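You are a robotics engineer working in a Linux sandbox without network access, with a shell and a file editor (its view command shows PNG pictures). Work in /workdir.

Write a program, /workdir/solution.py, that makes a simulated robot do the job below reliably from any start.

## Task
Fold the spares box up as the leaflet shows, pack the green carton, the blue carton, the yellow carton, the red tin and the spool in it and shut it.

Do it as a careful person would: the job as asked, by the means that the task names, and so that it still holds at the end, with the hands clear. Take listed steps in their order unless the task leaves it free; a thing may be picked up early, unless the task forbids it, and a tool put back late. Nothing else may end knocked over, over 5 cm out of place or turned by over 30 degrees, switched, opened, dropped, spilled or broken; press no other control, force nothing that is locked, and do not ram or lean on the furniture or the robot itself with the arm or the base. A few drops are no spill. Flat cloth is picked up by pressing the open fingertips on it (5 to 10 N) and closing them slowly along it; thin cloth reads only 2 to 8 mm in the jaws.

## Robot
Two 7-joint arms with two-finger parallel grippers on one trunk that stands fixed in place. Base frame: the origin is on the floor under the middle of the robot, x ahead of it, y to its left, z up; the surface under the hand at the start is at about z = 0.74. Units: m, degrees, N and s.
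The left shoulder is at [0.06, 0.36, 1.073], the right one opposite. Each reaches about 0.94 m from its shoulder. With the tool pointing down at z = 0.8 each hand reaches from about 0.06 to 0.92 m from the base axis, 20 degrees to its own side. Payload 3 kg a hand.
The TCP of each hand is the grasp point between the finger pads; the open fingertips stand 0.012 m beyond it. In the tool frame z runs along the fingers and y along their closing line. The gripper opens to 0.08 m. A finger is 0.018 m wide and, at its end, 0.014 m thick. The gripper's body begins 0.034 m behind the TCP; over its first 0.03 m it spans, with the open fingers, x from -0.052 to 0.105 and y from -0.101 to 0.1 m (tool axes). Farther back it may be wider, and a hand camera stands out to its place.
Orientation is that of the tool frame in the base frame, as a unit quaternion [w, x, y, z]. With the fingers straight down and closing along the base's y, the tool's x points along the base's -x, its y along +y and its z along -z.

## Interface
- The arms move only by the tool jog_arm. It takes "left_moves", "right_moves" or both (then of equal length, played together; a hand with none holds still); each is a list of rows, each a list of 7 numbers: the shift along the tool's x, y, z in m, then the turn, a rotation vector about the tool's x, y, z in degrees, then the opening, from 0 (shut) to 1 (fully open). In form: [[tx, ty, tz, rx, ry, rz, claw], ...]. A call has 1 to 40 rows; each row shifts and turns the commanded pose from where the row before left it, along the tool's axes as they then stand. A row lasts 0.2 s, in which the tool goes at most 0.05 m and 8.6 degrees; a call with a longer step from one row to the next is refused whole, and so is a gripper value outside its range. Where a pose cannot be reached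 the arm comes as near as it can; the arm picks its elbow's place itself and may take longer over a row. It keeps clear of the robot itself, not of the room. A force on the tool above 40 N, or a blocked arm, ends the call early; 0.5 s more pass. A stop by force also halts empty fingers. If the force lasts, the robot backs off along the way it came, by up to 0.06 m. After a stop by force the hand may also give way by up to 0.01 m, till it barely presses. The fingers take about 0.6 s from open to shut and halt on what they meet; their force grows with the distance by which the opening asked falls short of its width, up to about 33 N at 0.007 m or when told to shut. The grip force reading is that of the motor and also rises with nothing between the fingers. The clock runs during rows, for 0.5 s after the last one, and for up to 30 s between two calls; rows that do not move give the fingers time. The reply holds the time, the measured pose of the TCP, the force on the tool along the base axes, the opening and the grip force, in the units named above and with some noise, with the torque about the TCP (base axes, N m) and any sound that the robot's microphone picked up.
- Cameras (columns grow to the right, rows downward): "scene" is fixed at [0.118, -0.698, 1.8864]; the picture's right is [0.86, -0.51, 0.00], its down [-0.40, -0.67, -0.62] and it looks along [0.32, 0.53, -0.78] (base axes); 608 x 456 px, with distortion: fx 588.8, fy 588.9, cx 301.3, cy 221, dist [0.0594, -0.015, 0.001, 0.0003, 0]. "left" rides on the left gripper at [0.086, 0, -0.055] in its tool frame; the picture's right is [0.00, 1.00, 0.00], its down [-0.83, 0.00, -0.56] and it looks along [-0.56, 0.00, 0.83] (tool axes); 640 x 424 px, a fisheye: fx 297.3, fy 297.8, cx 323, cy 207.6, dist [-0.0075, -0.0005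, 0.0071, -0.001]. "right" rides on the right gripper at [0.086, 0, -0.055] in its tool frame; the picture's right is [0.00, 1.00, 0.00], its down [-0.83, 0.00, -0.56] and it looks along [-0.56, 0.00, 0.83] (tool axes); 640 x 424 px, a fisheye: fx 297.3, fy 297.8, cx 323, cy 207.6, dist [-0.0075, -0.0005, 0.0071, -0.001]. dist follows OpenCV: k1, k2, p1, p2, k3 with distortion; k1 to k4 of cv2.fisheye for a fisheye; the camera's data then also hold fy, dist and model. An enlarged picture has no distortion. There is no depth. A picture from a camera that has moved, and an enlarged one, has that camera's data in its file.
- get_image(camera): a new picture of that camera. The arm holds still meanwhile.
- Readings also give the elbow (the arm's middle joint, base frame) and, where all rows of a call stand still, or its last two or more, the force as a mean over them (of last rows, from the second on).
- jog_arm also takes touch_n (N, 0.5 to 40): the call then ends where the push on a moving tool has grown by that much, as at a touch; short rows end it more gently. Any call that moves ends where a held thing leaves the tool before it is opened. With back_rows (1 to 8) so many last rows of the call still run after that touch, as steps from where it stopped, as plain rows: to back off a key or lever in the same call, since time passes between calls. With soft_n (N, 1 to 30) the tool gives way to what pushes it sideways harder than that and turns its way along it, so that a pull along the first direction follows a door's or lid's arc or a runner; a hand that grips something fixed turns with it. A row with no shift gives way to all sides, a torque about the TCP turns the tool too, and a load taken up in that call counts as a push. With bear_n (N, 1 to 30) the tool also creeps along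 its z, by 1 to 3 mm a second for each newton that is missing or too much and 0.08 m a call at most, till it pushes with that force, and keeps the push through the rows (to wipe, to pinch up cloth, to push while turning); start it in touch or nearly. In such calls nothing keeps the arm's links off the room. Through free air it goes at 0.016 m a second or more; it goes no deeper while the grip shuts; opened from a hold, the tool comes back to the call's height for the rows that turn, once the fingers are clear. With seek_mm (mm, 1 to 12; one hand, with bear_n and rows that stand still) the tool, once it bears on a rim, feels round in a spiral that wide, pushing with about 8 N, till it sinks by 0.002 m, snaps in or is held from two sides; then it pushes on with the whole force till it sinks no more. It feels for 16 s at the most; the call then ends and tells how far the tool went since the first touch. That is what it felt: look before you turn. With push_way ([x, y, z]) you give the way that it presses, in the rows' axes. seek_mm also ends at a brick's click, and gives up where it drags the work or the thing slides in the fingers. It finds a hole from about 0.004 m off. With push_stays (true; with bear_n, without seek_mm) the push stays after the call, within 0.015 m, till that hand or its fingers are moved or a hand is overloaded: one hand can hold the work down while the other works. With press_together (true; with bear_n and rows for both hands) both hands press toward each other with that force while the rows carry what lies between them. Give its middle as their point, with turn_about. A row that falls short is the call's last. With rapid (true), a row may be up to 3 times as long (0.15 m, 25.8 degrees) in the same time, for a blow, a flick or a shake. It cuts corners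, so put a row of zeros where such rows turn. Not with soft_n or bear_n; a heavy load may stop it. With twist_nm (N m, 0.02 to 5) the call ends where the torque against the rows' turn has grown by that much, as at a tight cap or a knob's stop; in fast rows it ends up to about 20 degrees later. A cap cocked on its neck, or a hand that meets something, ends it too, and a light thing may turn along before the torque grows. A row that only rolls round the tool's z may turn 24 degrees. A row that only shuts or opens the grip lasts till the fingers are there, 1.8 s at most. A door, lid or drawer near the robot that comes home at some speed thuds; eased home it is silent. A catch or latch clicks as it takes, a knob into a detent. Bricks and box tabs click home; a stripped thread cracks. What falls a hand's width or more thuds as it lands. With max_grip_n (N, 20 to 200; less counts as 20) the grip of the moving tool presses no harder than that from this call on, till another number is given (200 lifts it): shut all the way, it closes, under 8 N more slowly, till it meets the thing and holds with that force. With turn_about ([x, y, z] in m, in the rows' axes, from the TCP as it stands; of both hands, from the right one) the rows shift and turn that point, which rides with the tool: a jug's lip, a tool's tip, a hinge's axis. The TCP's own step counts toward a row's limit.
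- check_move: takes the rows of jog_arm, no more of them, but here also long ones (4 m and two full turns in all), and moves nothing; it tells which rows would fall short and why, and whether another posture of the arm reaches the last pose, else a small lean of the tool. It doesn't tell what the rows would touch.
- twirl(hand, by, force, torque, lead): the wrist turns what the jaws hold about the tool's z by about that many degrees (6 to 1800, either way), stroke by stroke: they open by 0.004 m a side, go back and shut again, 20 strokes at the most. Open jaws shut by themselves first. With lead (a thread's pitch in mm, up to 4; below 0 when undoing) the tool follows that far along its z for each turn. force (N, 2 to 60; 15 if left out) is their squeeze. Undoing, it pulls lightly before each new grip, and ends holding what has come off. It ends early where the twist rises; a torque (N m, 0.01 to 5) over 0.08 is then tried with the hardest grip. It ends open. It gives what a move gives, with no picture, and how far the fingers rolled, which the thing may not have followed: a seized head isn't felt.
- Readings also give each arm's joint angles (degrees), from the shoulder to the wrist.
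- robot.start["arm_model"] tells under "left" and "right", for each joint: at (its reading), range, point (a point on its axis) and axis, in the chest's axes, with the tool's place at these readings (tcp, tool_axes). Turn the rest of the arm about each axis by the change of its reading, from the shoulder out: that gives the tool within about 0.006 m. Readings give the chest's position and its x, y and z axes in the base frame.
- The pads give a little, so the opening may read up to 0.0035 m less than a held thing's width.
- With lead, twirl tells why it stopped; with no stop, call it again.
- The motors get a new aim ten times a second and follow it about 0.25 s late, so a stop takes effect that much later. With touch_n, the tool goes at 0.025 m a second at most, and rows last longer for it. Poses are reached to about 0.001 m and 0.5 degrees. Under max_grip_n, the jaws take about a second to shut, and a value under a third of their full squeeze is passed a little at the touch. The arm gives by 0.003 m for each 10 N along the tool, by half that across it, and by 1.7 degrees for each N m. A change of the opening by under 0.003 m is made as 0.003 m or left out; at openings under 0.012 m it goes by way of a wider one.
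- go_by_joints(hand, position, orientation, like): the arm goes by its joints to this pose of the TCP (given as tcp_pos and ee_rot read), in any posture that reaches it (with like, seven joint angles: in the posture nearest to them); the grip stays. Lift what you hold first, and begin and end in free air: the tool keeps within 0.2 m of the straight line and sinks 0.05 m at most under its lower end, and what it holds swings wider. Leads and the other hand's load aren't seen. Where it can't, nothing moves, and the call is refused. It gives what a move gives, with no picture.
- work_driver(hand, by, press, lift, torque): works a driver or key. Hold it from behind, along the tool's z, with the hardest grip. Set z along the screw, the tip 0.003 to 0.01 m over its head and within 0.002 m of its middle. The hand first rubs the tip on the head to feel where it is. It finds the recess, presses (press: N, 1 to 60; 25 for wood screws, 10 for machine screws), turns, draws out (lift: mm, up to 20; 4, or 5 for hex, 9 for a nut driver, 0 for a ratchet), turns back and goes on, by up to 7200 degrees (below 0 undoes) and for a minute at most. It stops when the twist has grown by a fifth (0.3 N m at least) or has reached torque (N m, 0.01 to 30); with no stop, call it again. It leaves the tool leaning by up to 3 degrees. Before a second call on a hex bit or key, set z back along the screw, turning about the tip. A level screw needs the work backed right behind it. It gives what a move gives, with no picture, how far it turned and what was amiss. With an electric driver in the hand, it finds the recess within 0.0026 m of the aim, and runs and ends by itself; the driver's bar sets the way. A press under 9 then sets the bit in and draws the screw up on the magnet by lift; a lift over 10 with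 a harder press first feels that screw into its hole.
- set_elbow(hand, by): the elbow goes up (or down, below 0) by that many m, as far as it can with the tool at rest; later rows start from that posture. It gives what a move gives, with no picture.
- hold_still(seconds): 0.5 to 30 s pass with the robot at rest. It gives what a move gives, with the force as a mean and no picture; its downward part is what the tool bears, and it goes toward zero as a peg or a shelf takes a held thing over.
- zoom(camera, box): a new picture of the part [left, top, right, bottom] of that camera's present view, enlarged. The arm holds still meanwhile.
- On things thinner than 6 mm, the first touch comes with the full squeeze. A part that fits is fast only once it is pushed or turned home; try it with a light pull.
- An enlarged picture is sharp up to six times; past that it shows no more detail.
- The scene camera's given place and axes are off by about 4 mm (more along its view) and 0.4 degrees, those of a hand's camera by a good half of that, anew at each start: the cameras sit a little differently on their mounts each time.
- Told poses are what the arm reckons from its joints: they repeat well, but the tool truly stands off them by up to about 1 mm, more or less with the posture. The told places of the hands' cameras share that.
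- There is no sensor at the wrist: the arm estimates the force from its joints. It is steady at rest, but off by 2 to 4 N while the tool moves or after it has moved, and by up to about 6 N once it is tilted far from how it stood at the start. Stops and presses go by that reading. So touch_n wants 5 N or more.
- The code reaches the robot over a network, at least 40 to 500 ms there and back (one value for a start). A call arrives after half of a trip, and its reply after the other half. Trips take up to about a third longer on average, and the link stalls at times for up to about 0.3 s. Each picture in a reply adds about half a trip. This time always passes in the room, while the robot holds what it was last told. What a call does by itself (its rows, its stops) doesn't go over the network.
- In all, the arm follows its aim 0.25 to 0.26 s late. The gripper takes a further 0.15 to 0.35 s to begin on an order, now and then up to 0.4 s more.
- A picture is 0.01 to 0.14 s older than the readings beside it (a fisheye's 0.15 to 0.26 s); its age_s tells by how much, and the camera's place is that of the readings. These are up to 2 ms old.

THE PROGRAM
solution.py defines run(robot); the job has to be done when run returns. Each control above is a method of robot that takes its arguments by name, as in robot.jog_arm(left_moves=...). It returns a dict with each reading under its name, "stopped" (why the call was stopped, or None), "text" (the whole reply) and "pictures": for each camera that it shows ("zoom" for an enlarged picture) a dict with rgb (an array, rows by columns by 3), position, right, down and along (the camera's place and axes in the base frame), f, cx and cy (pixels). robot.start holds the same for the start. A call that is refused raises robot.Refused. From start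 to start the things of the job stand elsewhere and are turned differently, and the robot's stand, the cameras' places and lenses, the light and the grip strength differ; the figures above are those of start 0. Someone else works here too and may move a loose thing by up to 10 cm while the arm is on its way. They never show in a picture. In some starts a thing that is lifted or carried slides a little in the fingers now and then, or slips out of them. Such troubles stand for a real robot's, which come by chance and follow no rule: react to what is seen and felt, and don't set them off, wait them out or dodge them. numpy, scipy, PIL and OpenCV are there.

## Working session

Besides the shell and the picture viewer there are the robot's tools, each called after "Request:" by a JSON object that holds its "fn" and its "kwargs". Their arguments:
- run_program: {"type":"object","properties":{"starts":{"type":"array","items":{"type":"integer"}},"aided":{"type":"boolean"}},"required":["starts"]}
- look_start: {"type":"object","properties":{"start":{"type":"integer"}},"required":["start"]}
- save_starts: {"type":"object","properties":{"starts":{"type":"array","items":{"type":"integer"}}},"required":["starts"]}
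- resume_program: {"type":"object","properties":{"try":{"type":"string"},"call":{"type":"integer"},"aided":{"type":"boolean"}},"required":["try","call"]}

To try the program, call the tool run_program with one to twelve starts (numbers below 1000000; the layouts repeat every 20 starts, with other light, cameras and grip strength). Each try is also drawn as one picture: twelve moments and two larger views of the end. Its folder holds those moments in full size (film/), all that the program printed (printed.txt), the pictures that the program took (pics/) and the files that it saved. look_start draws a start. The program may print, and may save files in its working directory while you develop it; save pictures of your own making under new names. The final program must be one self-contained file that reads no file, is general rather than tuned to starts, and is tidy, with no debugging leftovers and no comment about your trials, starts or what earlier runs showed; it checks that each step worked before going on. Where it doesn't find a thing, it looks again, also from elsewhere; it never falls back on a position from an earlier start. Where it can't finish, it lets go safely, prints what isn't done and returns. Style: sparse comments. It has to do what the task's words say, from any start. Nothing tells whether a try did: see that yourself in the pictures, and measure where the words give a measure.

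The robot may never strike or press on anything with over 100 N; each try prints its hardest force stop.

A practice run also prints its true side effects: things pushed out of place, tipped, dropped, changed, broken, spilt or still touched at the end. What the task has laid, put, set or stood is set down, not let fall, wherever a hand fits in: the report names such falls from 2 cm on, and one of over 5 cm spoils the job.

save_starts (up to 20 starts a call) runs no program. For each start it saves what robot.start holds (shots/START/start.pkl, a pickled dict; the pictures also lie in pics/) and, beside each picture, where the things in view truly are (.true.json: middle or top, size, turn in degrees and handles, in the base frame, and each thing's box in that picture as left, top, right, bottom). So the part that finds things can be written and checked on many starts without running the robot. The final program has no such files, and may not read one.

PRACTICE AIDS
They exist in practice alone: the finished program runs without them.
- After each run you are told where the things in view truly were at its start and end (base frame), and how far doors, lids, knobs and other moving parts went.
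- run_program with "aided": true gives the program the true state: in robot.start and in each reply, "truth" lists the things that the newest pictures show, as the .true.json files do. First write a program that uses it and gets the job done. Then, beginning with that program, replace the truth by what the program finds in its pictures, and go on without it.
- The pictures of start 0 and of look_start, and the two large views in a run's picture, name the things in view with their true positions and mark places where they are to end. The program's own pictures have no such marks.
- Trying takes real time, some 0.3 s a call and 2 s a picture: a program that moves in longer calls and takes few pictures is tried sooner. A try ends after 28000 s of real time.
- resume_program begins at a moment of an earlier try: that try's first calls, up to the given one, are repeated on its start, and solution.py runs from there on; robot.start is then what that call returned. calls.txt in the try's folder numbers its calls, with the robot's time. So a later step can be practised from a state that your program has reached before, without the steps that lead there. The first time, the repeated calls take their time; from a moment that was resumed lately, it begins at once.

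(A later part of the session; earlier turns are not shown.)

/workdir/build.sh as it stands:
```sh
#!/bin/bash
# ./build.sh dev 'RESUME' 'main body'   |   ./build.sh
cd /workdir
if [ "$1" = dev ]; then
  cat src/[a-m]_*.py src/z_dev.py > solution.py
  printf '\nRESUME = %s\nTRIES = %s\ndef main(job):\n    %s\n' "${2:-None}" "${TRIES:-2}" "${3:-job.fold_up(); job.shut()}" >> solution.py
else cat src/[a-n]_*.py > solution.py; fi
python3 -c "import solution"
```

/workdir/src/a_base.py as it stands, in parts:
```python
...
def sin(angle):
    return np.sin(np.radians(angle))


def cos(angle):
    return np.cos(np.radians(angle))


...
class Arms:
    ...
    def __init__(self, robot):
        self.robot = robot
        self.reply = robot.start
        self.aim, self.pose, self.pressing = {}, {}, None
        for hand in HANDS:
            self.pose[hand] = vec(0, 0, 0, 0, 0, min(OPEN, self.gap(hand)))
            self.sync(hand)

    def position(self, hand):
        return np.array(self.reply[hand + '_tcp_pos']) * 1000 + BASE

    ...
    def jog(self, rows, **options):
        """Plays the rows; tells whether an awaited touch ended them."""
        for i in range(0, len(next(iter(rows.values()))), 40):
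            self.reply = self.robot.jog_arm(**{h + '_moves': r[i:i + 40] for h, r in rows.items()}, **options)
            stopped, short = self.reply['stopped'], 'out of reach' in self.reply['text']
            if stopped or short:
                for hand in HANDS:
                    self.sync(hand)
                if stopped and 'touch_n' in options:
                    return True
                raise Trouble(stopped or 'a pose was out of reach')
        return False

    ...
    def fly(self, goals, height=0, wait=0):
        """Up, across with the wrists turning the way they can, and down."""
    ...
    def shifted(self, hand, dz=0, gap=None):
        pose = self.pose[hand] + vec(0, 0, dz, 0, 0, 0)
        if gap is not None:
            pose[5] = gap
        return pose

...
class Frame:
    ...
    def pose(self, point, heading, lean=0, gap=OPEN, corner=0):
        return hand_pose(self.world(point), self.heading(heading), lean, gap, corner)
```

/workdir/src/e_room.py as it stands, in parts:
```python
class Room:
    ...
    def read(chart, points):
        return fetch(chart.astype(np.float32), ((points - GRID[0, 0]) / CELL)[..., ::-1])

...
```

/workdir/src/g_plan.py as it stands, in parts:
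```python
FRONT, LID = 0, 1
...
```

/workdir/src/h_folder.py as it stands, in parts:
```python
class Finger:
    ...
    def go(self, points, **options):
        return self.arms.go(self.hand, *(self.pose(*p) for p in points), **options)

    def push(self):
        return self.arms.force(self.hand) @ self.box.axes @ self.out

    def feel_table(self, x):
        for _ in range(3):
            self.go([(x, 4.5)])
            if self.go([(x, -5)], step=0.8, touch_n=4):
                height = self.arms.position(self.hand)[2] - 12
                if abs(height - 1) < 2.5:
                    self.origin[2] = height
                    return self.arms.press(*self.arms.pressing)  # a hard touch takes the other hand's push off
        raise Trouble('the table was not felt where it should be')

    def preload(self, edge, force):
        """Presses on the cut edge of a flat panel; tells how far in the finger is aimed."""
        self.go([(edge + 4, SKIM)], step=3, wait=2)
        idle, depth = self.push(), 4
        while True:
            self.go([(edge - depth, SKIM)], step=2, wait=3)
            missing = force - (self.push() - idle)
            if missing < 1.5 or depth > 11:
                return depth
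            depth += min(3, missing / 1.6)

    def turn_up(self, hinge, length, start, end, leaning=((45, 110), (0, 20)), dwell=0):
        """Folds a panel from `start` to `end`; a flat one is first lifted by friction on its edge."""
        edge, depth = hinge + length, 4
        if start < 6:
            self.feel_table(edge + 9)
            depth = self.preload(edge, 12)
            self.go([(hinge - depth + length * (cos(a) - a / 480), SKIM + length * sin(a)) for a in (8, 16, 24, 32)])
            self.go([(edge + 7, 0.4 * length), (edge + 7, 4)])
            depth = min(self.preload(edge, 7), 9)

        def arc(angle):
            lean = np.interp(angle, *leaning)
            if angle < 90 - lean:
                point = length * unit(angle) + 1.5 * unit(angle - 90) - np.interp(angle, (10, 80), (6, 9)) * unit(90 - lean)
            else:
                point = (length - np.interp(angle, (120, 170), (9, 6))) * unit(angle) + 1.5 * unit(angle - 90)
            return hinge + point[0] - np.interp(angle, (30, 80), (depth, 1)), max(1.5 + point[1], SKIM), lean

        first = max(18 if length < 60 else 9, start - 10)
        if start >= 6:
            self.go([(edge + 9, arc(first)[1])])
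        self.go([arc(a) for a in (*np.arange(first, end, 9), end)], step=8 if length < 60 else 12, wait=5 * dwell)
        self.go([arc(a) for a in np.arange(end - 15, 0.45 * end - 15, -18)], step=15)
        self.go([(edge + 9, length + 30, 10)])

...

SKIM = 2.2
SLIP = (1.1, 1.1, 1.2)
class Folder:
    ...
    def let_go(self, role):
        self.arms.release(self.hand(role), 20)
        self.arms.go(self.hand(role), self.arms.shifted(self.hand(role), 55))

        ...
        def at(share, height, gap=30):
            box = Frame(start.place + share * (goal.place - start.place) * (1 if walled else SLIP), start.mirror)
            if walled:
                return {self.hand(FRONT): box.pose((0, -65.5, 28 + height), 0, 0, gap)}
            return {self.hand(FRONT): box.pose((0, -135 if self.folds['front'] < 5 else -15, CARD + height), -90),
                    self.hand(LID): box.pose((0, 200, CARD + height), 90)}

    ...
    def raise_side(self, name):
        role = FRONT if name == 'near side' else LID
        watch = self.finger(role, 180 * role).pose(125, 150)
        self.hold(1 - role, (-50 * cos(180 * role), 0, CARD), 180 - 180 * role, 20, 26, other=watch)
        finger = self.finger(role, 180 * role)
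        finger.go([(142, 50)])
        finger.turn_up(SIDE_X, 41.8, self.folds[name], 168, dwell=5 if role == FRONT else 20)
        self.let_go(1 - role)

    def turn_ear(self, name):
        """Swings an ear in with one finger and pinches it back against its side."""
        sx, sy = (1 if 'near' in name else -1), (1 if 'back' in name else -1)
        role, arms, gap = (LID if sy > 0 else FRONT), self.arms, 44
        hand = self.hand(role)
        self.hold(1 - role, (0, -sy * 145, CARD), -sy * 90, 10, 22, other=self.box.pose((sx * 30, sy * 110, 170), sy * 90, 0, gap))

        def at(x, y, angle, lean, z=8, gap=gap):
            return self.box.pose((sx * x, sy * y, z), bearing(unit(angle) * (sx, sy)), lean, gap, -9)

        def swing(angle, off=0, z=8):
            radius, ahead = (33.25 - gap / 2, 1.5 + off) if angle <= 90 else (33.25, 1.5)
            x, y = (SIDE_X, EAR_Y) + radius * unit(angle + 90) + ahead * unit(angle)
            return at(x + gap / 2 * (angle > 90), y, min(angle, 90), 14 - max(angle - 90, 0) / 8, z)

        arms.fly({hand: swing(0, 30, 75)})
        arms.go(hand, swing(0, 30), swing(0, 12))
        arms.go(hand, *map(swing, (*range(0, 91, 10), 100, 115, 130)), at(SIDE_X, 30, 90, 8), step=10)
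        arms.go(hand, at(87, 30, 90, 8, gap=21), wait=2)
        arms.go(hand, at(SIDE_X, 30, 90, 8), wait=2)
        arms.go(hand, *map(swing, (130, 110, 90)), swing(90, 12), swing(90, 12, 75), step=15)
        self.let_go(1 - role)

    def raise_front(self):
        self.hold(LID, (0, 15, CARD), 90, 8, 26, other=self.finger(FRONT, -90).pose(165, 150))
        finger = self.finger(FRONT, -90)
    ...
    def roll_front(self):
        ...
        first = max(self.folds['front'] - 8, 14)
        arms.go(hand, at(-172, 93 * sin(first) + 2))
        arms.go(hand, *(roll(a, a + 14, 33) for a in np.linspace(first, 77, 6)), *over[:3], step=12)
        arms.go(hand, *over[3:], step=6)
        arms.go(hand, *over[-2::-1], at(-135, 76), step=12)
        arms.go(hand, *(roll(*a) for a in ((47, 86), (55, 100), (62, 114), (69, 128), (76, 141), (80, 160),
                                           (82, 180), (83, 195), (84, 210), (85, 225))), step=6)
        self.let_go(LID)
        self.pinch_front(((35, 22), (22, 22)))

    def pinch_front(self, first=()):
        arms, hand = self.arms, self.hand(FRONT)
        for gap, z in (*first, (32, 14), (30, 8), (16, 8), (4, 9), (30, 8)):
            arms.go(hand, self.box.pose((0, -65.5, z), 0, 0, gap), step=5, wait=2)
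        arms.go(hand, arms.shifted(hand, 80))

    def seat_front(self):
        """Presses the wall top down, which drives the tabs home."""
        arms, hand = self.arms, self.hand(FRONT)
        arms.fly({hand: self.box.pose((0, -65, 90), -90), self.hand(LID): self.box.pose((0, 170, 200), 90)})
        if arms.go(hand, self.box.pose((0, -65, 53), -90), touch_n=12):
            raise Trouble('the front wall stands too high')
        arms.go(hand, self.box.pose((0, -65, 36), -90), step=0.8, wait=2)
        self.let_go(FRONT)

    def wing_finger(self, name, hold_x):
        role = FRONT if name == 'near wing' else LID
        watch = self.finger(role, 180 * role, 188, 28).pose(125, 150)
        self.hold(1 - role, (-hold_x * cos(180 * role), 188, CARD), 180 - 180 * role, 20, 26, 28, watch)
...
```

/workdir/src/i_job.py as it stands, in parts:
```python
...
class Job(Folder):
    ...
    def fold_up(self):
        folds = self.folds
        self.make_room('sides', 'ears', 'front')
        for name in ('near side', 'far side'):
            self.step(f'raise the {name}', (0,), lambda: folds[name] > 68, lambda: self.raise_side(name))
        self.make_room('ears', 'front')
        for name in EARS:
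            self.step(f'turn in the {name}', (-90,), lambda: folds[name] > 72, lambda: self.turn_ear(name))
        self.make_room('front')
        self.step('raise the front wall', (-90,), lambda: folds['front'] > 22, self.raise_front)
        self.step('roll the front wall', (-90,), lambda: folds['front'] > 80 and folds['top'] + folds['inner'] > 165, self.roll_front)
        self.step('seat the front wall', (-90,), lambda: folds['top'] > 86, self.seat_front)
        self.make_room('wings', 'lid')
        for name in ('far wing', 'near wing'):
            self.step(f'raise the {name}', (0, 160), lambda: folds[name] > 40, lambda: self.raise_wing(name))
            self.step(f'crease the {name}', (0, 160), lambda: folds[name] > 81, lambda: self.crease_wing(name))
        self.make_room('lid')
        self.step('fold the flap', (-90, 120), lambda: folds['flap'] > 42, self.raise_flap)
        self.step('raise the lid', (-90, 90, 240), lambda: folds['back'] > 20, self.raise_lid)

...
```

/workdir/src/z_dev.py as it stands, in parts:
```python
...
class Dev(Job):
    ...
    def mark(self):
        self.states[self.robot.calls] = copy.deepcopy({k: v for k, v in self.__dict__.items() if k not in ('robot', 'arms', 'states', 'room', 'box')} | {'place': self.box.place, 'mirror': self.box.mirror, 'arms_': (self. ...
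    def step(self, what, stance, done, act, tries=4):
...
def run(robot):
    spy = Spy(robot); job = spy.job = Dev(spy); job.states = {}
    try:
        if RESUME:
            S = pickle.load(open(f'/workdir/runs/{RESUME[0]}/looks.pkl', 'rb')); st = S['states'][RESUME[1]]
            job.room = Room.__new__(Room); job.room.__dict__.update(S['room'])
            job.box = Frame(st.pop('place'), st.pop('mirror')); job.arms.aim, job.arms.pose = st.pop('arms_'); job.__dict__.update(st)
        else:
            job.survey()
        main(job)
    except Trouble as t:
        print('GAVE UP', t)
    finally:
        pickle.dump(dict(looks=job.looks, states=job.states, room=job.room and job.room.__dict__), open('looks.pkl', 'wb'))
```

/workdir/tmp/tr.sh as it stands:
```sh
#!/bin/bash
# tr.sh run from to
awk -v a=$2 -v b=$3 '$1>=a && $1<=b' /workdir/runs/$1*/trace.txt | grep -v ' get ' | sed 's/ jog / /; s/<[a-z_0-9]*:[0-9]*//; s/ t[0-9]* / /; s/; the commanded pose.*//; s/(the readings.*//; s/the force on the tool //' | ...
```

Request:
{"fn": "resume_program", "kwargs": {"try": "059_start43", "call": 22, "aided": true}}

```text
start 43: the program ran to its end; ended at 169 s after 61 calls; force stops 1, the hardest at 40 N; side effects: none; picture: runs/060_start43/film.png
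truly, at the start (base frame, m): spares box middle [0.635, 0.059, 0.741], turned 173.0 degrees; green carton middle [0.817, 0.424, 0.757], turned -73.0 degrees; spares box inside top [0.635, 0.057, 0.743], turned 173.0 degrees; blue carton middle [0.741, 0.401, 0.757], turned -73.0 degrees; yellow carton middle [0.669, 0.38, 0.756], turned -73.0 degrees; red tin middle [0.641, -0.363, 0.755], turned -73.0 degrees; spool middle [0.545, -0.391, 0.756], turned -73.0 degrees; spares box lid flap middle [0.603, -0.197, 0.741], turned to 0.0 degrees (shut 90.0, open 0.0); spares box left lid wing middle [0.715, -0.132, 0.741], turned to 0.0 degrees (shut 90.0, open 0.0); spares box lid middle [0.613, -0.116, 0.741], turned to -0.0 degrees (shut 90.0, open 0.0); spares box inner wall middle [0.652, 0.198, 0.741], turned to -0.0 degrees (shut 90.0, open 0.0); grey spares tray middle [0.745, 0.403, 0.747], turned -73.0 degrees; spares box left back ear middle [0.736, -0.045, 0.741], turned to 0.0 degrees (shut 90.0, open 0.0); spares box right front ear middle [0.534, 0.165, 0.741], turned to -0.0 degrees (shut 90.0, open 0.0); spares box back wall middle [0.624, -0.031, 0.741], turned to -0.0 degrees (shut 90.0, open 0.0); spares box wall top middle [0.649, 0.173, 0.741], turned to -0.0 degrees (shut 90.0, open 0.0)
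truly, at the end (base frame, m): spares box middle [0.584, 0.069, 0.741], turned 154.0 degrees; green carton middle [0.817, 0.424, 0.757], turned -73.0 degrees; spares box inside top [0.583, 0.068, 0.743], turned 154.0 degrees; blue carton middle [0.741, 0.401, 0.757], turned -73.0 degrees; yellow carton middle [0.669, 0.38, 0.756], turned -73.0 degrees; red tin middle [0.641, -0.363, 0.755], turned -73.0 degrees; spool middle [0.545, -0.391, 0.756], turned -73.0 degrees; spares box right side middle [0.502, 0.11, 0.763], turned to 90.8 degrees (shut 90.0, open 0.0); spares box left side middle [0.684, 0.02, 0.749], turned to 20.7 degrees (shut 90.0, open 0.0); spares box right back ear middle [0.451, 0.039, 0.763], turned to -35.6 degrees (shut 90.0, open 0.0); spares box right front ear middle [0.528, 0.196, 0.763], turned to -32.1 degrees (shut 90.0, open 0.0); spares box left back ear middle [0.644, -0.061, 0.749], turned to 0.1 degrees (shut 90.0, open 0.0); spares box left front ear middle [0.725, 0.103, 0.749], turned to 0.0 degrees (shut 90.0, open 0.0); spares box back wall middle [0.544, -0.012, 0.742], turned to 0.0 degrees (shut 90.0, open 0.0); spares box front wall middle [0.624, 0.151, 0.742], turned to 0.1 degrees (shut 90.0, open 0.0); spares box right lid wing middle [0.412, -0.046, 0.742], turned to 0.1 degrees (shut 90.0, open 0.0)
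truly, parts that move: spares box lid flap turns from 90 (shut) to 0 (open) degrees: 0 at the start, 0 to 0.1 on the way, 0.1 at the end; spares box left lid wing turns from 90 (shut) to 0 (open) degrees: 0 at the start, 0 to 0.1 on the way, 0.1 at the end; spares box lid turns from 90 (shut) to 0 (open) degrees: -0 at the start, -0 to -0 on the way, -0 at the end; spares box inner wall turns from 90 (shut) to 0 (open) degrees: -0 at the start, -0 to 0.3 on the way, 0.2 at the end; spares box left back ear turns from 90 (shut) to 0 (open) degrees: 0 at the start, 0 to 0.2 on the way, 0.1 at the end; spares box right front ear turns from 90 (shut) to 0 (open) degrees: -0 at the start, -60.2 to -0 on the way, -32.1 at the end; spares box back wall turns from 90 (shut) to 0 (open) degrees: -0 at the start, -0 to 0.2 on the way, 0 at the end; spares box wall top turns from 90 (shut) to 0 (open) degrees: -0 at the start, -0.3 to -0 on the way, -0.2 at the end
25 near side -> ns=91 nfe=-32 nbe=-36
55 far side -> fs=21
GAVE UP could not far side
```

```bash
cd /workdir; tmp/tr.sh 060 22 200 | grep -E "turn_up|press"
```

```text
29 press:161 r[-46.6,-0.6,17.3] e[-0.9,-0.6,0.9] F[5,8,23] g80 | box[-1,-0,0]
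35 press:161 r[-46.0,-0.6,17.3] e[-0.1,-0.0,0.0] F[5,8,26] g80 | box[0,0,0]
39 turn_up:747 l[132.8,-0.3,35.5] e[5.7,-0.3,-1.6] F[14,-3,3] g80 | ns=29 box[-4,-1,0]
40 turn_up:748 l[148.7,0.1,15.8] e[-0.6,0.1,-0.9] F[0,0,0] g80 | ns=8 box[-4,-1,0]
44 turn_up:762 l[70.1,0.0,24.1] e[1.6,0.0,4.8] F[12,-1,15] g80 | ns=157 nfe=-60 nbe=-66 box[-5,-1,0]
45 turn_up:762 l[70.1,0.0,24.1] e[1.6,0.0,4.8] F[11,-1,14] g80 | box[-5,-1,0]
46 turn_up:763 l[117.9,-1.0,41.4] e[-0.2,-1.0,-0.2] F[-2,0,-2] g80 | ns=91 nfe=-32 nbe=-36 box[-5,-1,0]
47 turn_up:764 l[153.0,-0.4,82.1] e[-0.3,-0.4,-0.7] F[-1,-1,-1] g80 | box[-5,-1,0]
59 press:161 l[43.9,0.4,17.1] e[-1.8,0.4,0.7] F[6,-3,23] g80 | box[-0,1,0]
65 press:161 l[44.0,-0.5,17.1] e[-0.1,-0.0,0.0] F[4,-2,26] g80 | box[0,0,0]
69 turn_up:747 r[-126.9,0.6,36.9] e[-0.8,0.6,-0.4] F[0,-2,0] g80 | box[0,0,0]
70 turn_up:748 r[-149.6,0.1,16.6] e[-0.3,0.1,-0.3] F[-2,-1,2] g80 | box[0,0,0]
73 turn_up:762 r[-69.0,0.4,19.1] e[-0.6,0.4,-0.4] F[-1,-2,1] g80 | fs=21 box[0,0,0]
74 turn_up:762 r[-69.0,0.4,19.1] e[-0.6,0.4,-0.4] F[-1,-2,1] g80 | box[0,0,0]
75 turn_up:762 r[-69.0,0.4,19.1] e[-0.6,0.4,-0.4] F[-1,-2,1] g80 | box[0,0,0]
76 turn_up:763 r[-120.4,0.0,41.0] e[-1.3,0.0,-0.8] F[-1,-1,0] g80 | box[0,0,0]
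77 turn_up:764 r[-153.8,-0.0,81.5] e[-0.5,-0.0,-1.5] F[1,-1,-1] g80 | box[0,0,0]
```

```bash
cd /workdir; tmp/tr.sh 060 63 73; echo; for s in 41 43 44; do grep -E "turn_up:746" runs/059_start$s/trace.txt | cut -d' ' -f1,5- | cut -c1-150; done;  grep -E "turn_up:739" runs/053*/trace.txt | cut -d' ' -f1,5- | cut -c1-150
```

```text
63 feel_table:722 r[-150.7,0.6,18.3] e[0.6,0.6,0.8] F[-1,1,-2] g80 | box[0,0,0]
64 feel_table:723 r[-150.4,0.4,12.9] e[0.9,0.4,4.9] F[-1,0,1] g80 | box[0,0,0] STOP stopped in row 10 (right hand): changed by as much as was asked
65 press:161 l[44.0,-0.5,17.1] e[-0.1,-0.0,0.0] F[4,-2,26] g80 | box[0,0,0]
66 preload:732 r[-147.2,0.1,14.7] e[-0.9,0.1,-0.4] F[-1,0,0] g80 | box[0,0,0]
67 preload:735 r[-142.7,1.2,15.6] e[-4.4,1.2,0.5] F[-7,-1,-1] g80 | box[0,0,0]
68 preload:735 r[-142.3,1.6,16.3] e[-7.0,1.6,1.2] F[-12,-2,-1] g80 | fs=2 box[0,0,0]
69 turn_up:747 r[-126.9,0.6,36.9] e[-0.8,0.6,-0.4] F[0,-2,0] g80 | box[0,0,0]
70 turn_up:748 r[-149.6,0.1,16.6] e[-0.3,0.1,-0.3] F[-2,-1,2] g80 | box[0,0,0]
71 preload:732 r[-147.3,0.0,14.7] e[-1.0,0.0,-0.4] F[-2,-1,2] g80 | box[0,0,0]
72 preload:735 r[-142.6,0.2,15.6] e[-4.3,0.2,0.5] F[-8,-2,2] g80 | box[0,0,0]
73 turn_up:762 r[-69.0,0.4,19.1] e[-0.6,0.4,-0.4] F[-1,-2,1] g80 | fs=21 box[0,0,0]

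35 l[133.2,-0.0,35.0] e[4.0,-0.0,-2.0] F[14,-2,1] g80 | ns=29 box[-5,-1,0]
65 r[-121.1,1.1,35.9] e[-1.0,1.1,-1.0] F[0,0,0] g80 | box[-1,-0,0]
182 l[-0.8,-147.7,64.2] e[-0.8,-1.9,0.0] F[2,-8,1] g80 | fro=10 top=33 inn=15 box[-1,-0,0]
35 l[132.6,-0.7,35.2] e[5.1,-0.7,-1.8] F[13,-1,2] g80 | ns=29 box[-4,-1,0]
63 r[-126.8,-0.2,36.8] e[-0.7,-0.2,0.0] F[0,-1,-1] g80 | fs=6 box[0,0,0]
170 l[0.1,-144.1,63.6] e[0.1,0.0,-0.8] F[-1,-1,-1] g80 | top=8 inn=2 box[0,-1,0]
25 r[132.0,-1.3,35.0] e[5.0,-1.3,-2.1] F[15,-2,3] g80 | ns=29 box[-5,-1,0]
53 l[-128.5,0.2,36.5] e[-0.3,0.2,-0.6] F[0,0,0] g80 | box[-0,1,0]
170 r[-0.1,-144.8,64.2] e[-0.1,-0.1,0.2] F[-1,-1,0] g80 | top=8 box[-0,1,0]
54 l[131.7,-0.2,35.7] e[5.1,-0.2,-1.5] F[15,1,2] g80 | ns=29 box[-5,-1,0]
98 r[-127.4,-0.5,36.7] e[-0.1,-0.5,-0.8] F[-2,1,0] g80 | box[1,0,0]
221 l[-0.3,-144.4,63.6] e[-0.3,0.5,-1.0] F[-2,1,-1] g80 | top=8 box[0,-1,0]
295 r[-119.7,188.6,32.9] e[-1.4,0.6,-0.2] F[0,-1,0] g28 | fw=4 box[0,0,0]
340 l[119.7,187.7,32.8] e[4.5,-0.3,-0.7] F[13,-1,3] g28 | nw=31 box[-4,-1,0]
393 r[-1.0,276.5,32.6] e[-1.0,4.9,-0.0] F[-1,15,3] g80 | fla=32 box[-1,-1,0]
```

```bash
cd /workdir
python3 - <<'E'
s=open('src/h_folder.py').read()
s=s.replace("168, dwell=5 if role == FRONT else 20)","157, dwell=4)")
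s=s.replace('''            depth = self.preload(edge, 12)
            self.go([(hinge - depth + length * (cos(a) - a / 480), SKIM + length * sin(a)) for a in (8, 16, 24, 32)])
''','''            depth = self.preload(edge, 15)
            self.go([(hinge - depth + length * (cos(a) - a / 400), SKIM + length * sin(a)) for a in (8, 16, 24, 32)])
''')
s=s.replace("if missing < 1.5 or depth > 11:","if missing < 1.5 or depth > 10:")
s=s.replace('''        arms.go(hand, *map(swing, (130, 110, 90)), swing(90, 12), swing(90, 12, 75), step=15)
''','''        arms.go(hand, *map(swing, (130, 110, 90)), swing(90, 12), swing(90, 12, 75), step=15)
        arms.go(hand, at(98, 0, 90, 0, 75), at(98, 0, 90, 0, 30))
        arms.go(hand, at(70, 0, 90, 0, 30), step=6, wait=5)
        arms.go(hand, at(90, 0, 90, 0, 30), at(90, 0, 90, 0, 75), step=10)
''')
open('src/h_folder.py','w').write(s)
E
./build.sh dev '("059_start43",22)'
```

```text
(no output)
```

Request:
{"fn": "resume_program", "kwargs": {"try": "059_start43", "call": 22, "aided": true}}

```text
start 43: the program ran to its end; ended at 548 s after 283 calls; force stops 0; side effects: none; picture: runs/061_start43/film.png
truly, at the start (base frame, m): spares box middle [0.635, 0.059, 0.741], turned 173.0 degrees; green carton middle [0.817, 0.424, 0.757], turned -73.0 degrees; spares box inside top [0.635, 0.057, 0.743], turned 173.0 degrees; blue carton middle [0.741, 0.401, 0.757], turned -73.0 degrees; yellow carton middle [0.669, 0.38, 0.756], turned -73.0 degrees; red tin middle [0.641, -0.363, 0.755], turned -73.0 degrees; spool middle [0.545, -0.391, 0.756], turned -73.0 degrees; spares box lid flap middle [0.603, -0.197, 0.741], turned to 0.0 degrees (shut 90.0, open 0.0); spares box left lid wing middle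 [0.715, -0.132, 0.741], turned to 0.0 degrees (shut 90.0, open 0.0); spares box lid middle [0.613, -0.116, 0.741], turned to -0.0 degrees (shut 90.0, open 0.0); spares box inner wall middle [0.652, 0.198, 0.741], turned to -0.0 degrees (shut 90.0, open 0.0); grey spares tray middle [0.745, 0.403, 0.747], turned -73.0 degrees; spares box left back ear middle [0.736, -0.045, 0.741], turned to 0.0 degrees (shut 90.0, open 0.0); spares box right front ear middle [0.534, 0.165, 0.741], turned to -0.0 degrees (shut 90.0, open 0.0); spares box back wall middle [0.624, -0.031, 0.741], turned to -0.0 degrees (shut 90.0, open 0.0); spares box wall top middle [0.649, 0.173, 0.741], turned to -0.0 degrees (shut 90.0, open 0.0)
truly, at the end (base frame, m): spares box middle [0.586, 0.071, 0.741], turned 154.0 degrees; green carton middle [0.817, 0.424, 0.757], turned -73.0 degrees; spares box inside top [0.586, 0.07, 0.743], turned 154.0 degrees; blue carton middle [0.741, 0.401, 0.757], turned -73.0 degrees; yellow carton middle [0.669, 0.38, 0.756], turned -73.0 degrees; red tin middle [0.641, -0.363, 0.755], turned -73.0 degrees; spool middle [0.545, -0.391, 0.756], turned -73.0 degrees; spares box wall top middle [0.616, 0.131, 0.786], turned to 70.6 degrees (shut 90.0, open 0.0); spares box inner wall middle [0.614, 0.127, 0.766], turned to 106.5 degrees (shut 90.0, open 0.0); spares box front wall middle [0.617, 0.133, 0.763], turned to 89.5 degrees (shut 90.0, open 0.0); spares box right front ear middle [0.557, 0.159, 0.764], turned to 89.5 degrees (shut 90.0, open 0.0); spares box left front ear middle [0.674, 0.102, 0.764], turned to 89.5 degrees (shut 90.0, open 0.0); spares box left back ear middle [0.617, -0.021, 0.764], turned to 82.6 degrees (shut 90.0, open 0.0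); spares box right back ear middle [0.495, 0.039, 0.764], turned to 82.0 degrees (shut 90.0, open 0.0); spares box lid middle [0.509, -0.087, 0.742], turned to -0.0 degrees (shut 90.0, open 0.0); spares box back wall middle [0.546, -0.01, 0.742], turned to 0.0 degrees (shut 90.0, open 0.0)
truly, parts that move: spares box lid flap turns from 90 (shut) to 0 (open) degrees: 0 at the start, 0 to 0.1 on the way, 0.1 at the end; spares box left lid wing turns from 90 (shut) to 0 (open) degrees: 0 at the start, 0 to 0.2 on the way, 0.2 at the end; spares box lid turns from 90 (shut) to 0 (open) degrees: -0 at the start, -0.1 to 0.2 on the way, -0 at the end; spares box inner wall turns from 90 (shut) to 0 (open) degrees: -0 at the start, -1.2 to 108.4 on the way, 106.5 at the end; spares box left back ear turns from 90 (shut) to 0 (open) degrees: 0 at the start, -27.2 to 158.9 on the way, 82.6 at the end; spares box right front ear turns from 90 (shut) to 0 (open) degrees: -0 at the start, -24.5 to 158.6 on the way, 89.5 at the end; spares box back wall turns from 90 (shut) to 0 (open) degrees: -0 at the start, -0.4 to 0.1 on the way, 0 at the end; spares box wall top turns from 90 (shut) to 0 (open) degrees: -0 at the start, -0.4 to 98.4 on the way, 70.6 at the end
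25 raise the near side -> ns=82 nfe=-9 nbe=-9
57 raise the far side -> fs=3
84 raise the far side -> fs=83 ffe=-10 fbe=-10
113 turn in the near front ear -> nfe=84
136 turn in the far front ear -> ffe=83
159 turn in the near back ear -> nbe=83
182 turn in the far back ear -> fbe=83
205 raise the front wall -> top=7
232 raise the front wall -> fro=33 top=16 inn=2
261 roll the front wall -> fro=90 top=70 inn=108 ns=88 nfe=90 fs=88 ffe=90
289 seat the front wall -> 
297 seat the front wall -> 
GAVE UP could not seat the front wall
```

```bash
cd /workdir; tmp/tr.sh 061 22 900 | grep -E "turn_up:(747|762)|roll_front|STOP.*limit"
```

```text
41 turn_up:747 l[129.1,-0.6,36.5] e[6.9,-0.6,-0.9] F[20,-3,6] g80 | ns=32 box[-7,-1,0]
47 turn_up:762 l[72.6,0.5,29.1] e[1.2,0.5,3.3] F[8,-3,11] g80 | ns=145 nfe=-24 nbe=-24 box[-7,-1,0]
73 turn_up:747 r[-120.2,0.0,36.4] e[-0.6,0.0,-0.4] F[-1,0,-2] g80 | box[0,0,0]
77 turn_up:762 r[-72.2,-0.4,25.0] e[-0.8,-0.4,-0.2] F[0,0,-1] g80 | fs=3 box[0,0,0]
98 turn_up:747 r[-132.7,1.7,41.0] e[-7.1,1.7,3.9] F[-12,2,4] g80 | fs=40 box[-0,1,0]
103 turn_up:762 r[-76.5,0.4,30.1] e[-5.1,0.4,4.6] F[-10,-1,9] g80 | fs=146 ffe=-27 fbe=-27 box[-0,1,0]
221 turn_up:747 l[-0.1,-137.9,63.6] e[-0.1,-0.2,-0.8] F[-1,-1,-1] g80 | box[0,0,0]
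225 turn_up:762 l[-0.6,-82.4,93.1] e[-0.6,0.3,-0.5] F[-1,-1,-1] g80 | top=7 box[0,0,0]
247 turn_up:747 l[-0.0,-144.3,64.8] e[-0.0,-2.7,0.8] F[-1,-5,-1] g80 | fro=12 top=39 inn=14 box[-1,-0,0]
251 turn_up:762 l[0.1,-82.7,93.5] e[0.1,-0.0,0.3] F[-3,-1,-1] g80 | fro=71 top=31 inn=9 nfe=86 box[-0,-1,0]
269 roll_front:903 l[-0.6,-195.0,52.4] e[-0.6,-1.0,-0.6] F[0,0,-1] g44 | box[0,0,0]
270 roll_front:904 l[-0.7,-80.5,81.8] e[-0.7,0.5,1.8] F[-1,-2,4] g44 | fro=88 top=40 inn=13 nfe=92 ffe=92 box[0,0,0]
271 roll_front:905 l[-1.0,-75.1,59.8] e[-1.0,0.9,3.8] F[0,2,8] g44 | fro=83 top=71 inn=30 nfe=88 ffe=88 box[0,0,0]
272 roll_front:906 l[-0.3,-157.5,87.3] e[-0.3,-0.5,-0.7] F[-2,0,-1] g44 | fro=44 top=34 inn=12 nfe=84 box[0,0,0]
273 roll_front:907 l[-0.3,-67.1,41.0] e[-0.3,0.2,2.4] F[0,1,7] g44 | fro=90 top=98 inn=35 nfe=92 ffe=92 box[0,0,0]
```

```bash
cd /workdir; tmp/tr.sh 061 68 77 150; tmp/tr.sh 061 93 98 150; echo; tmp/tr.sh 061 215 225 150; tmp/tr.sh 061 241 247 150; echo; tmp/tr.sh 061 274 296 170 | grep -v fly; tmp/tr.sh 053 264 268
```

```text
68 preload:732 r[-146.3,-0.2,14.5] e[-0.0,-0.2,-0.1] F[0,-2,0] g80 | box[0,0,0]
69 preload:735 r[-138.9,-0.4,15.4] e[-0.6,-0.4,0.8] F[-2,-1,1] g80 | box[0,0,0]
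70 preload:735 r[-136.1,-0.4,15.3] e[-0.8,-0.4,0.7] F[-2,-2,2] g80 | box[0,0,0]
71 preload:735 r[-132.9,-0.7,15.2] e[-0.6,-0.7,0.6] F[-3,-1,2] g80 | box[0,0,0]
72 preload:735 r[-130.4,-0.4,15.4] e[-1.1,-0.4,0.8] F[-2,-2,2] g80 | box[0,0,0]
73 turn_up:747 r[-120.2,0.0,36.4] e[-0.6,0.0,-0.4] F[-1,0,-2] g80 | box[0,0,0]
74 turn_up:748 r[-149.7,-0.4,16.3] e[-0.4,-0.4,-0.1] F[0,1,1] g80 | box[0,0,0]
75 preload:732 r[-146.9,-0.4,14.5] e[-0.6,-0.4,-0.1] F[-1,0,0] g80 | box[0,0,0]
76 preload:735 r[-142.7,0.4,15.4] e[-4.4,0.4,0.8] F[-8,-2,0] g80 | box[0,0,0]
77 turn_up:762 r[-72.2,-0.4,25.0] e[-0.8,-0.4,-0.2] F[0,0,-1] g80 | fs=3 box[0,0,0]
93 feel_table:723 r[-151.1,-0.4,12.7] e[0.2,-0.4,4.7] F[0,-2,0] g80 | box[0,0,0] STOP stopped in row 10 (right hand): changed by as much as was asked
94 press:161 l[44.3,0.8,17.3] e[-0.0,0.1,0.0] F[6,-2,26] g80 | box[-0,1,0]
95 preload:732 r[-147.0,0.5,14.2] e[-0.7,0.5,-0.7] F[-1,-1,0] g80 | box[-0,1,0]
96 preload:735 r[-143.1,0.3,16.0] e[-4.8,0.3,1.1] F[-9,-1,0] g80 | box[-0,1,0]
97 preload:735 r[-142.5,1.5,17.0] e[-7.2,1.5,2.1] F[-15,-3,1] g80 | fs=6 box[-0,1,0]
98 turn_up:747 r[-132.7,1.7,41.0] e[-7.1,1.7,3.9] F[-12,2,4] g80 | fs=40 box[-0,1,0]

215 press:161 r[0.7,6.8,16.0] e[-0.0,-0.1,0.0] F[3,6,26] g80 | box[0,0,0]
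216 preload:732 l[-0.3,-175.1,14.6] e[-0.3,0.1,-0.4] F[-1,0,-1] g80 | box[0,0,0]
217 preload:735 l[-0.1,-171.3,15.3] e[-0.1,-4.1,0.3] F[-1,-8,-1] g80 | box[0,0,0]
218 preload:735 l[0.1,-170.8,15.3] e[0.1,-6.6,0.3] F[0,-12,-1] g80 | box[0,0,0]
219 preload:735 l[-0.3,-162.1,15.3] e[-0.3,0.2,0.3] F[-1,-1,0] g80 | box[0,0,0]
220 preload:735 l[-0.6,-159.7,15.4] e[-0.6,-0.4,0.4] F[-1,-2,1] g80 | box[0,0,0]
221 turn_up:747 l[-0.1,-137.9,63.6] e[-0.1,-0.2,-0.8] F[-1,-1,-1] g80 | box[0,0,0]
222 turn_up:748 l[-0.4,-177.8,16.2] e[-0.4,0.4,-0.6] F[-1,0,-1] g80 | box[0,0,0]
223 preload:732 l[-0.4,-175.2,14.9] e[-0.4,-0.0,-0.1] F[-1,-1,-1] g80 | box[0,0,0]
224 preload:735 l[-0.4,-172.1,14.9] e[-0.4,-4.9,-0.1] F[-4,-10,-1] g80 | box[0,0,0]
225 turn_up:762 l[-0.6,-82.4,93.1] e[-0.6,0.3,-0.5] F[-1,-1,-1] g80 | top=7 box[0,0,0]
241 feel_table:723 l[-0.3,-179.9,12.4] e[-0.3,0.3,4.4] F[-1,-1,0] g80 | box[0,0,0] STOP stopped in row 11 (left hand): changed by as much as was asked
242 press:161 r[0.2,6.7,16.0] e[-0.1,-0.0,0.0] F[3,6,26] g80 | box[0,0,0]
243 preload:732 l[0.1,-175.3,14.6] e[0.1,-0.1,0.0] F[-1,-1,-1] g80 | box[0,-1,0]
244 preload:735 l[-0.3,-171.8,15.1] e[-0.3,-4.6,0.5] F[-2,-9,-1] g80 | box[-0,-1,0]
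245 preload:735 l[-0.1,-171.7,16.3] e[-0.1,-7.5,1.7] F[-3,-15,1] g80 | box[-1,-0,0]
246 preload:735 l[-0.1,-171.7,16.2] e[-0.1,-8.5,1.6] F[-1,-17,1] g80 | box[-1,-0,0]
247 turn_up:747 l[-0.0,-144.3,64.8] e[-0.0,-2.7,0.8] F[-1,-5,-1] g80 | fro=12 top=39 inn=14 box[-1,-0,0]

274 release:169 r[-0.5,174.9,28.3] e[-0.1,-0.0,-8.6] F[2,-1,1] g80 | ffe=91 box[0,0,0]
275 let_go:810 r[0.4,176.1,82.9] e[0.9,1.2,-0.4] F[1,0,-1] g80 | ns=90 nfe=90 fs=90 box[0,-1,0]
276 pinch_front:915 l[-0.6,-65.2,34.5] e[-0.6,0.3,0.5] F[0,1,3] g36 | inn=37 box[-1,-8,0]
277 pinch_front:915 l[0.0,-66.9,33.5] e[0.0,-1.4,-0.5] F[-1,-1,2] g23 | inn=51 box[0,-8,0]
278 pinch_front:915 l[-0.2,-65.3,25.8] e[-0.2,0.2,-0.2] F[0,1,3] g32 | inn=48 box[-0,-9,0]
279 pinch_front:915 l[-0.2,-66.1,20.2] e[-0.2,-0.6,0.2] F[-2,0,3] g30 | inn=52 box[1,-11,0]
280 pinch_front:915 l[-0.5,-66.5,19.5] e[-0.5,-1.0,-0.5] F[-1,-1,2] g20 | top=84 inn=80 ns=89 fs=89 box[0,-5,0]
281 pinch_front:915 l[-0.1,-66.2,19.6] e[-0.1,-0.7,-1.4] F[-1,-1,0] g9 | top=72 inn=108 box[1,-0,0]
282 pinch_front:915 l[-0.1,-66.1,18.6] e[-0.1,-0.6,-1.4] F[-1,0,-1] g30 | top=70 box[1,-2,0]
283 pinch_front:916 l[0.2,-66.0,98.6] e[0.2,-0.5,-1.4] F[-1,0,-2] g30 | box[1,-2,0]
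291 seat_front:922 l[-0.5,-65.6,63.7] e[-0.5,-0.6,-1.3] F[0,1,-1] g80 | box[0,0,0]
292 seat_front:924 l[-0.7,-65.6,59.9] e[-0.7,-0.6,11.9] F[8,-1,31] g79 | box[0,0,0]
293 release:169 l[0.3,-65.8,65.8] e[0.3,-0.8,-2.2] F[-1,-1,-2] g80 | box[0,0,0]
294 let_go:810 l[0.2,-65.8,120.7] e[-0.1,0.0,-0.1] F[0,-1,-2] g80 | box[0,0,0]
264 fly:144 l[-0.3,-65.1,100.4] e[-0.3,-0.1,-1.6] F[-1,1,0] g80 r[0.3,169.9,212.1] e[0.3,-0.1,0.1] F[1,0,1] g80 | box[0,0,0]
265 seat_front:904 l[-0.5,-65.6,64.3] e[-0.5,-0.6,-0.7] F[-2,2,-2] g80 | box[0,0,0]
266 seat_front:906 l[-0.8,-64.4,58.5] e[-0.8,0.6,10.5] F[6,-2,25] g79 | fro=91 top=89 inn=90 box[0,0,0] // heard: click,click
267 release:164 l[0.1,-65.2,66.1] e[0.1,-0.2,-1.9] F[-1,2,-2] g80 | box[0,0,0]
268 let_go:801 l[-0.0,-65.3,121.7] e[-0.1,-0.0,0.6] F[0,1,-2] g80 | box[0,0,0]
```

```bash
cd /workdir
python3 - <<'E'
s=open('src/h_folder.py').read()
a=s.index('    def preload(self'); b=s.index('    def turn_up')
s=s[:a]+'''    def preload(self, edge, force):
        """Skims the table up to a flat panel's cut edge and presses on it; tells how far in the finger is aimed."""
        self.go([(edge + 4, 2.5)], step=3, wait=1)
        self.go([(edge + 2, SKIM + 0.5)], step=1, wait=2)
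        idle, depth = self.push(), 4
        self.origin[2] -= np.clip(self.height() - SKIM - 0.5, -0.3, 1)
        while True:
            self.go([(edge + 1, SKIM), (edge - depth, SKIM)][depth > 4:], step=1, wait=2)
            missing = force - (self.push() - idle)
            if missing < 1.5 or depth > 10:
                return depth
            depth += min(3, missing / 1.6)

'''+s[b:]
s=s.replace('''    def feel_table(self, x):''','''    def height(self):
        return self.arms.position(self.hand)[2] - 12 - self.table

    def feel_table(self, x):''').replace("self.origin[2] = height\n","self.origin[2] = self.table = height\n")
s=s.replace("SKIM = 2.2","SKIM = 1.1").replace("max(1.5 + point[1], SKIM)","max(1.5 + point[1], 2.2)").replace("self.preload(edge, 15)","self.preload(edge, 14)")
s=s.replace('''        self.pinch_front(((35, 22), (22, 22)))

    def pinch_front(self, first=()):
        arms, hand = self.arms, self.hand(FRONT)
        for gap, z in (*first, (32, 14), (30, 8), (16, 8), (4, 9), (30, 8)):
            arms.go(hand, self.box.pose((0, -65.5, z), 0, 0, gap), step=5, wait=2)
        arms.go(hand, arms.shifted(hand, 80))
''','''        self.pinch_front()

    def pinch_front(self):
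        """Squeezes the inner wall upright and draws it down, so that the tabs meet their slots."""
        arms, hand = self.arms, self.hand(FRONT)
        for gap, z in ((35, 22), (22, 22), (32, 14), (30, 9), (16, 9), (0, 10), (0, 1), (30, 8)):
            arms.go(hand, self.box.pose((0, -65.5, z), 0, 0, gap), step=5 if gap else 1.5, wait=2)
        arms.go(hand, arms.shifted(hand, 80))
''')
s=s.replace('''step=0.8, wait=2)
        self.let_go(FRONT)
''','''step=0.8, wait=2)
        self.let_go(FRONT)
        if arms.clicks < 2:
            arms.fly({hand: self.box.pose((0, -65.5, 70), 0, 0, 35)})
            self.pinch_front()
''')
open('src/h_folder.py','w').write(s)
s=open('src/a_base.py').read()
s=s.replace("self.aim, self.pose, self.pressing = {}, {}, None","self.aim, self.pose, self.pressing, self.clicks = {}, {}, None, 0")
s=s.replace("            stopped, short =","            self.clicks += sum(line.count('click') for line in self.reply['text'].splitlines() if line.startswith('heard'))\n            stopped, short =")
open('src/a_base.py','w').write(s)
s=open('src/i_job.py').read()
s=s.replace("lambda: folds['top'] > 86","lambda: self.arms.clicks >= 2")
open('src/i_job.py','w').write(s)
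s=open('src/z_dev.py').read()
s=s.replace("(self.arms.aim, self.arms.pose)}","(self.arms.aim, self.arms.pose, self.arms.clicks)}").replace("job.arms.aim, job.arms.pose = st.pop('arms_')","job.arms.aim, job.arms.pose, job.arms.clicks = (*st.pop('arms_'), 0)[:3]")
open('src/z_dev.py','w').write(s)
E
grep -n "heard" runs/053*/calls.txt runs/053*/trace.txt | head -3 | cut -c1-250; ./build.sh dev
```

```text
runs/053_start57/trace.txt:246:266 t485 jog seat_front:906<act2:1136 l[-0.8,-64.4,58.5] e[-0.8,0.6,10.5] F[6,-2,25] g79 | fro=91 top=89 inn=90 box[0,0,0] // heard: click,click
```

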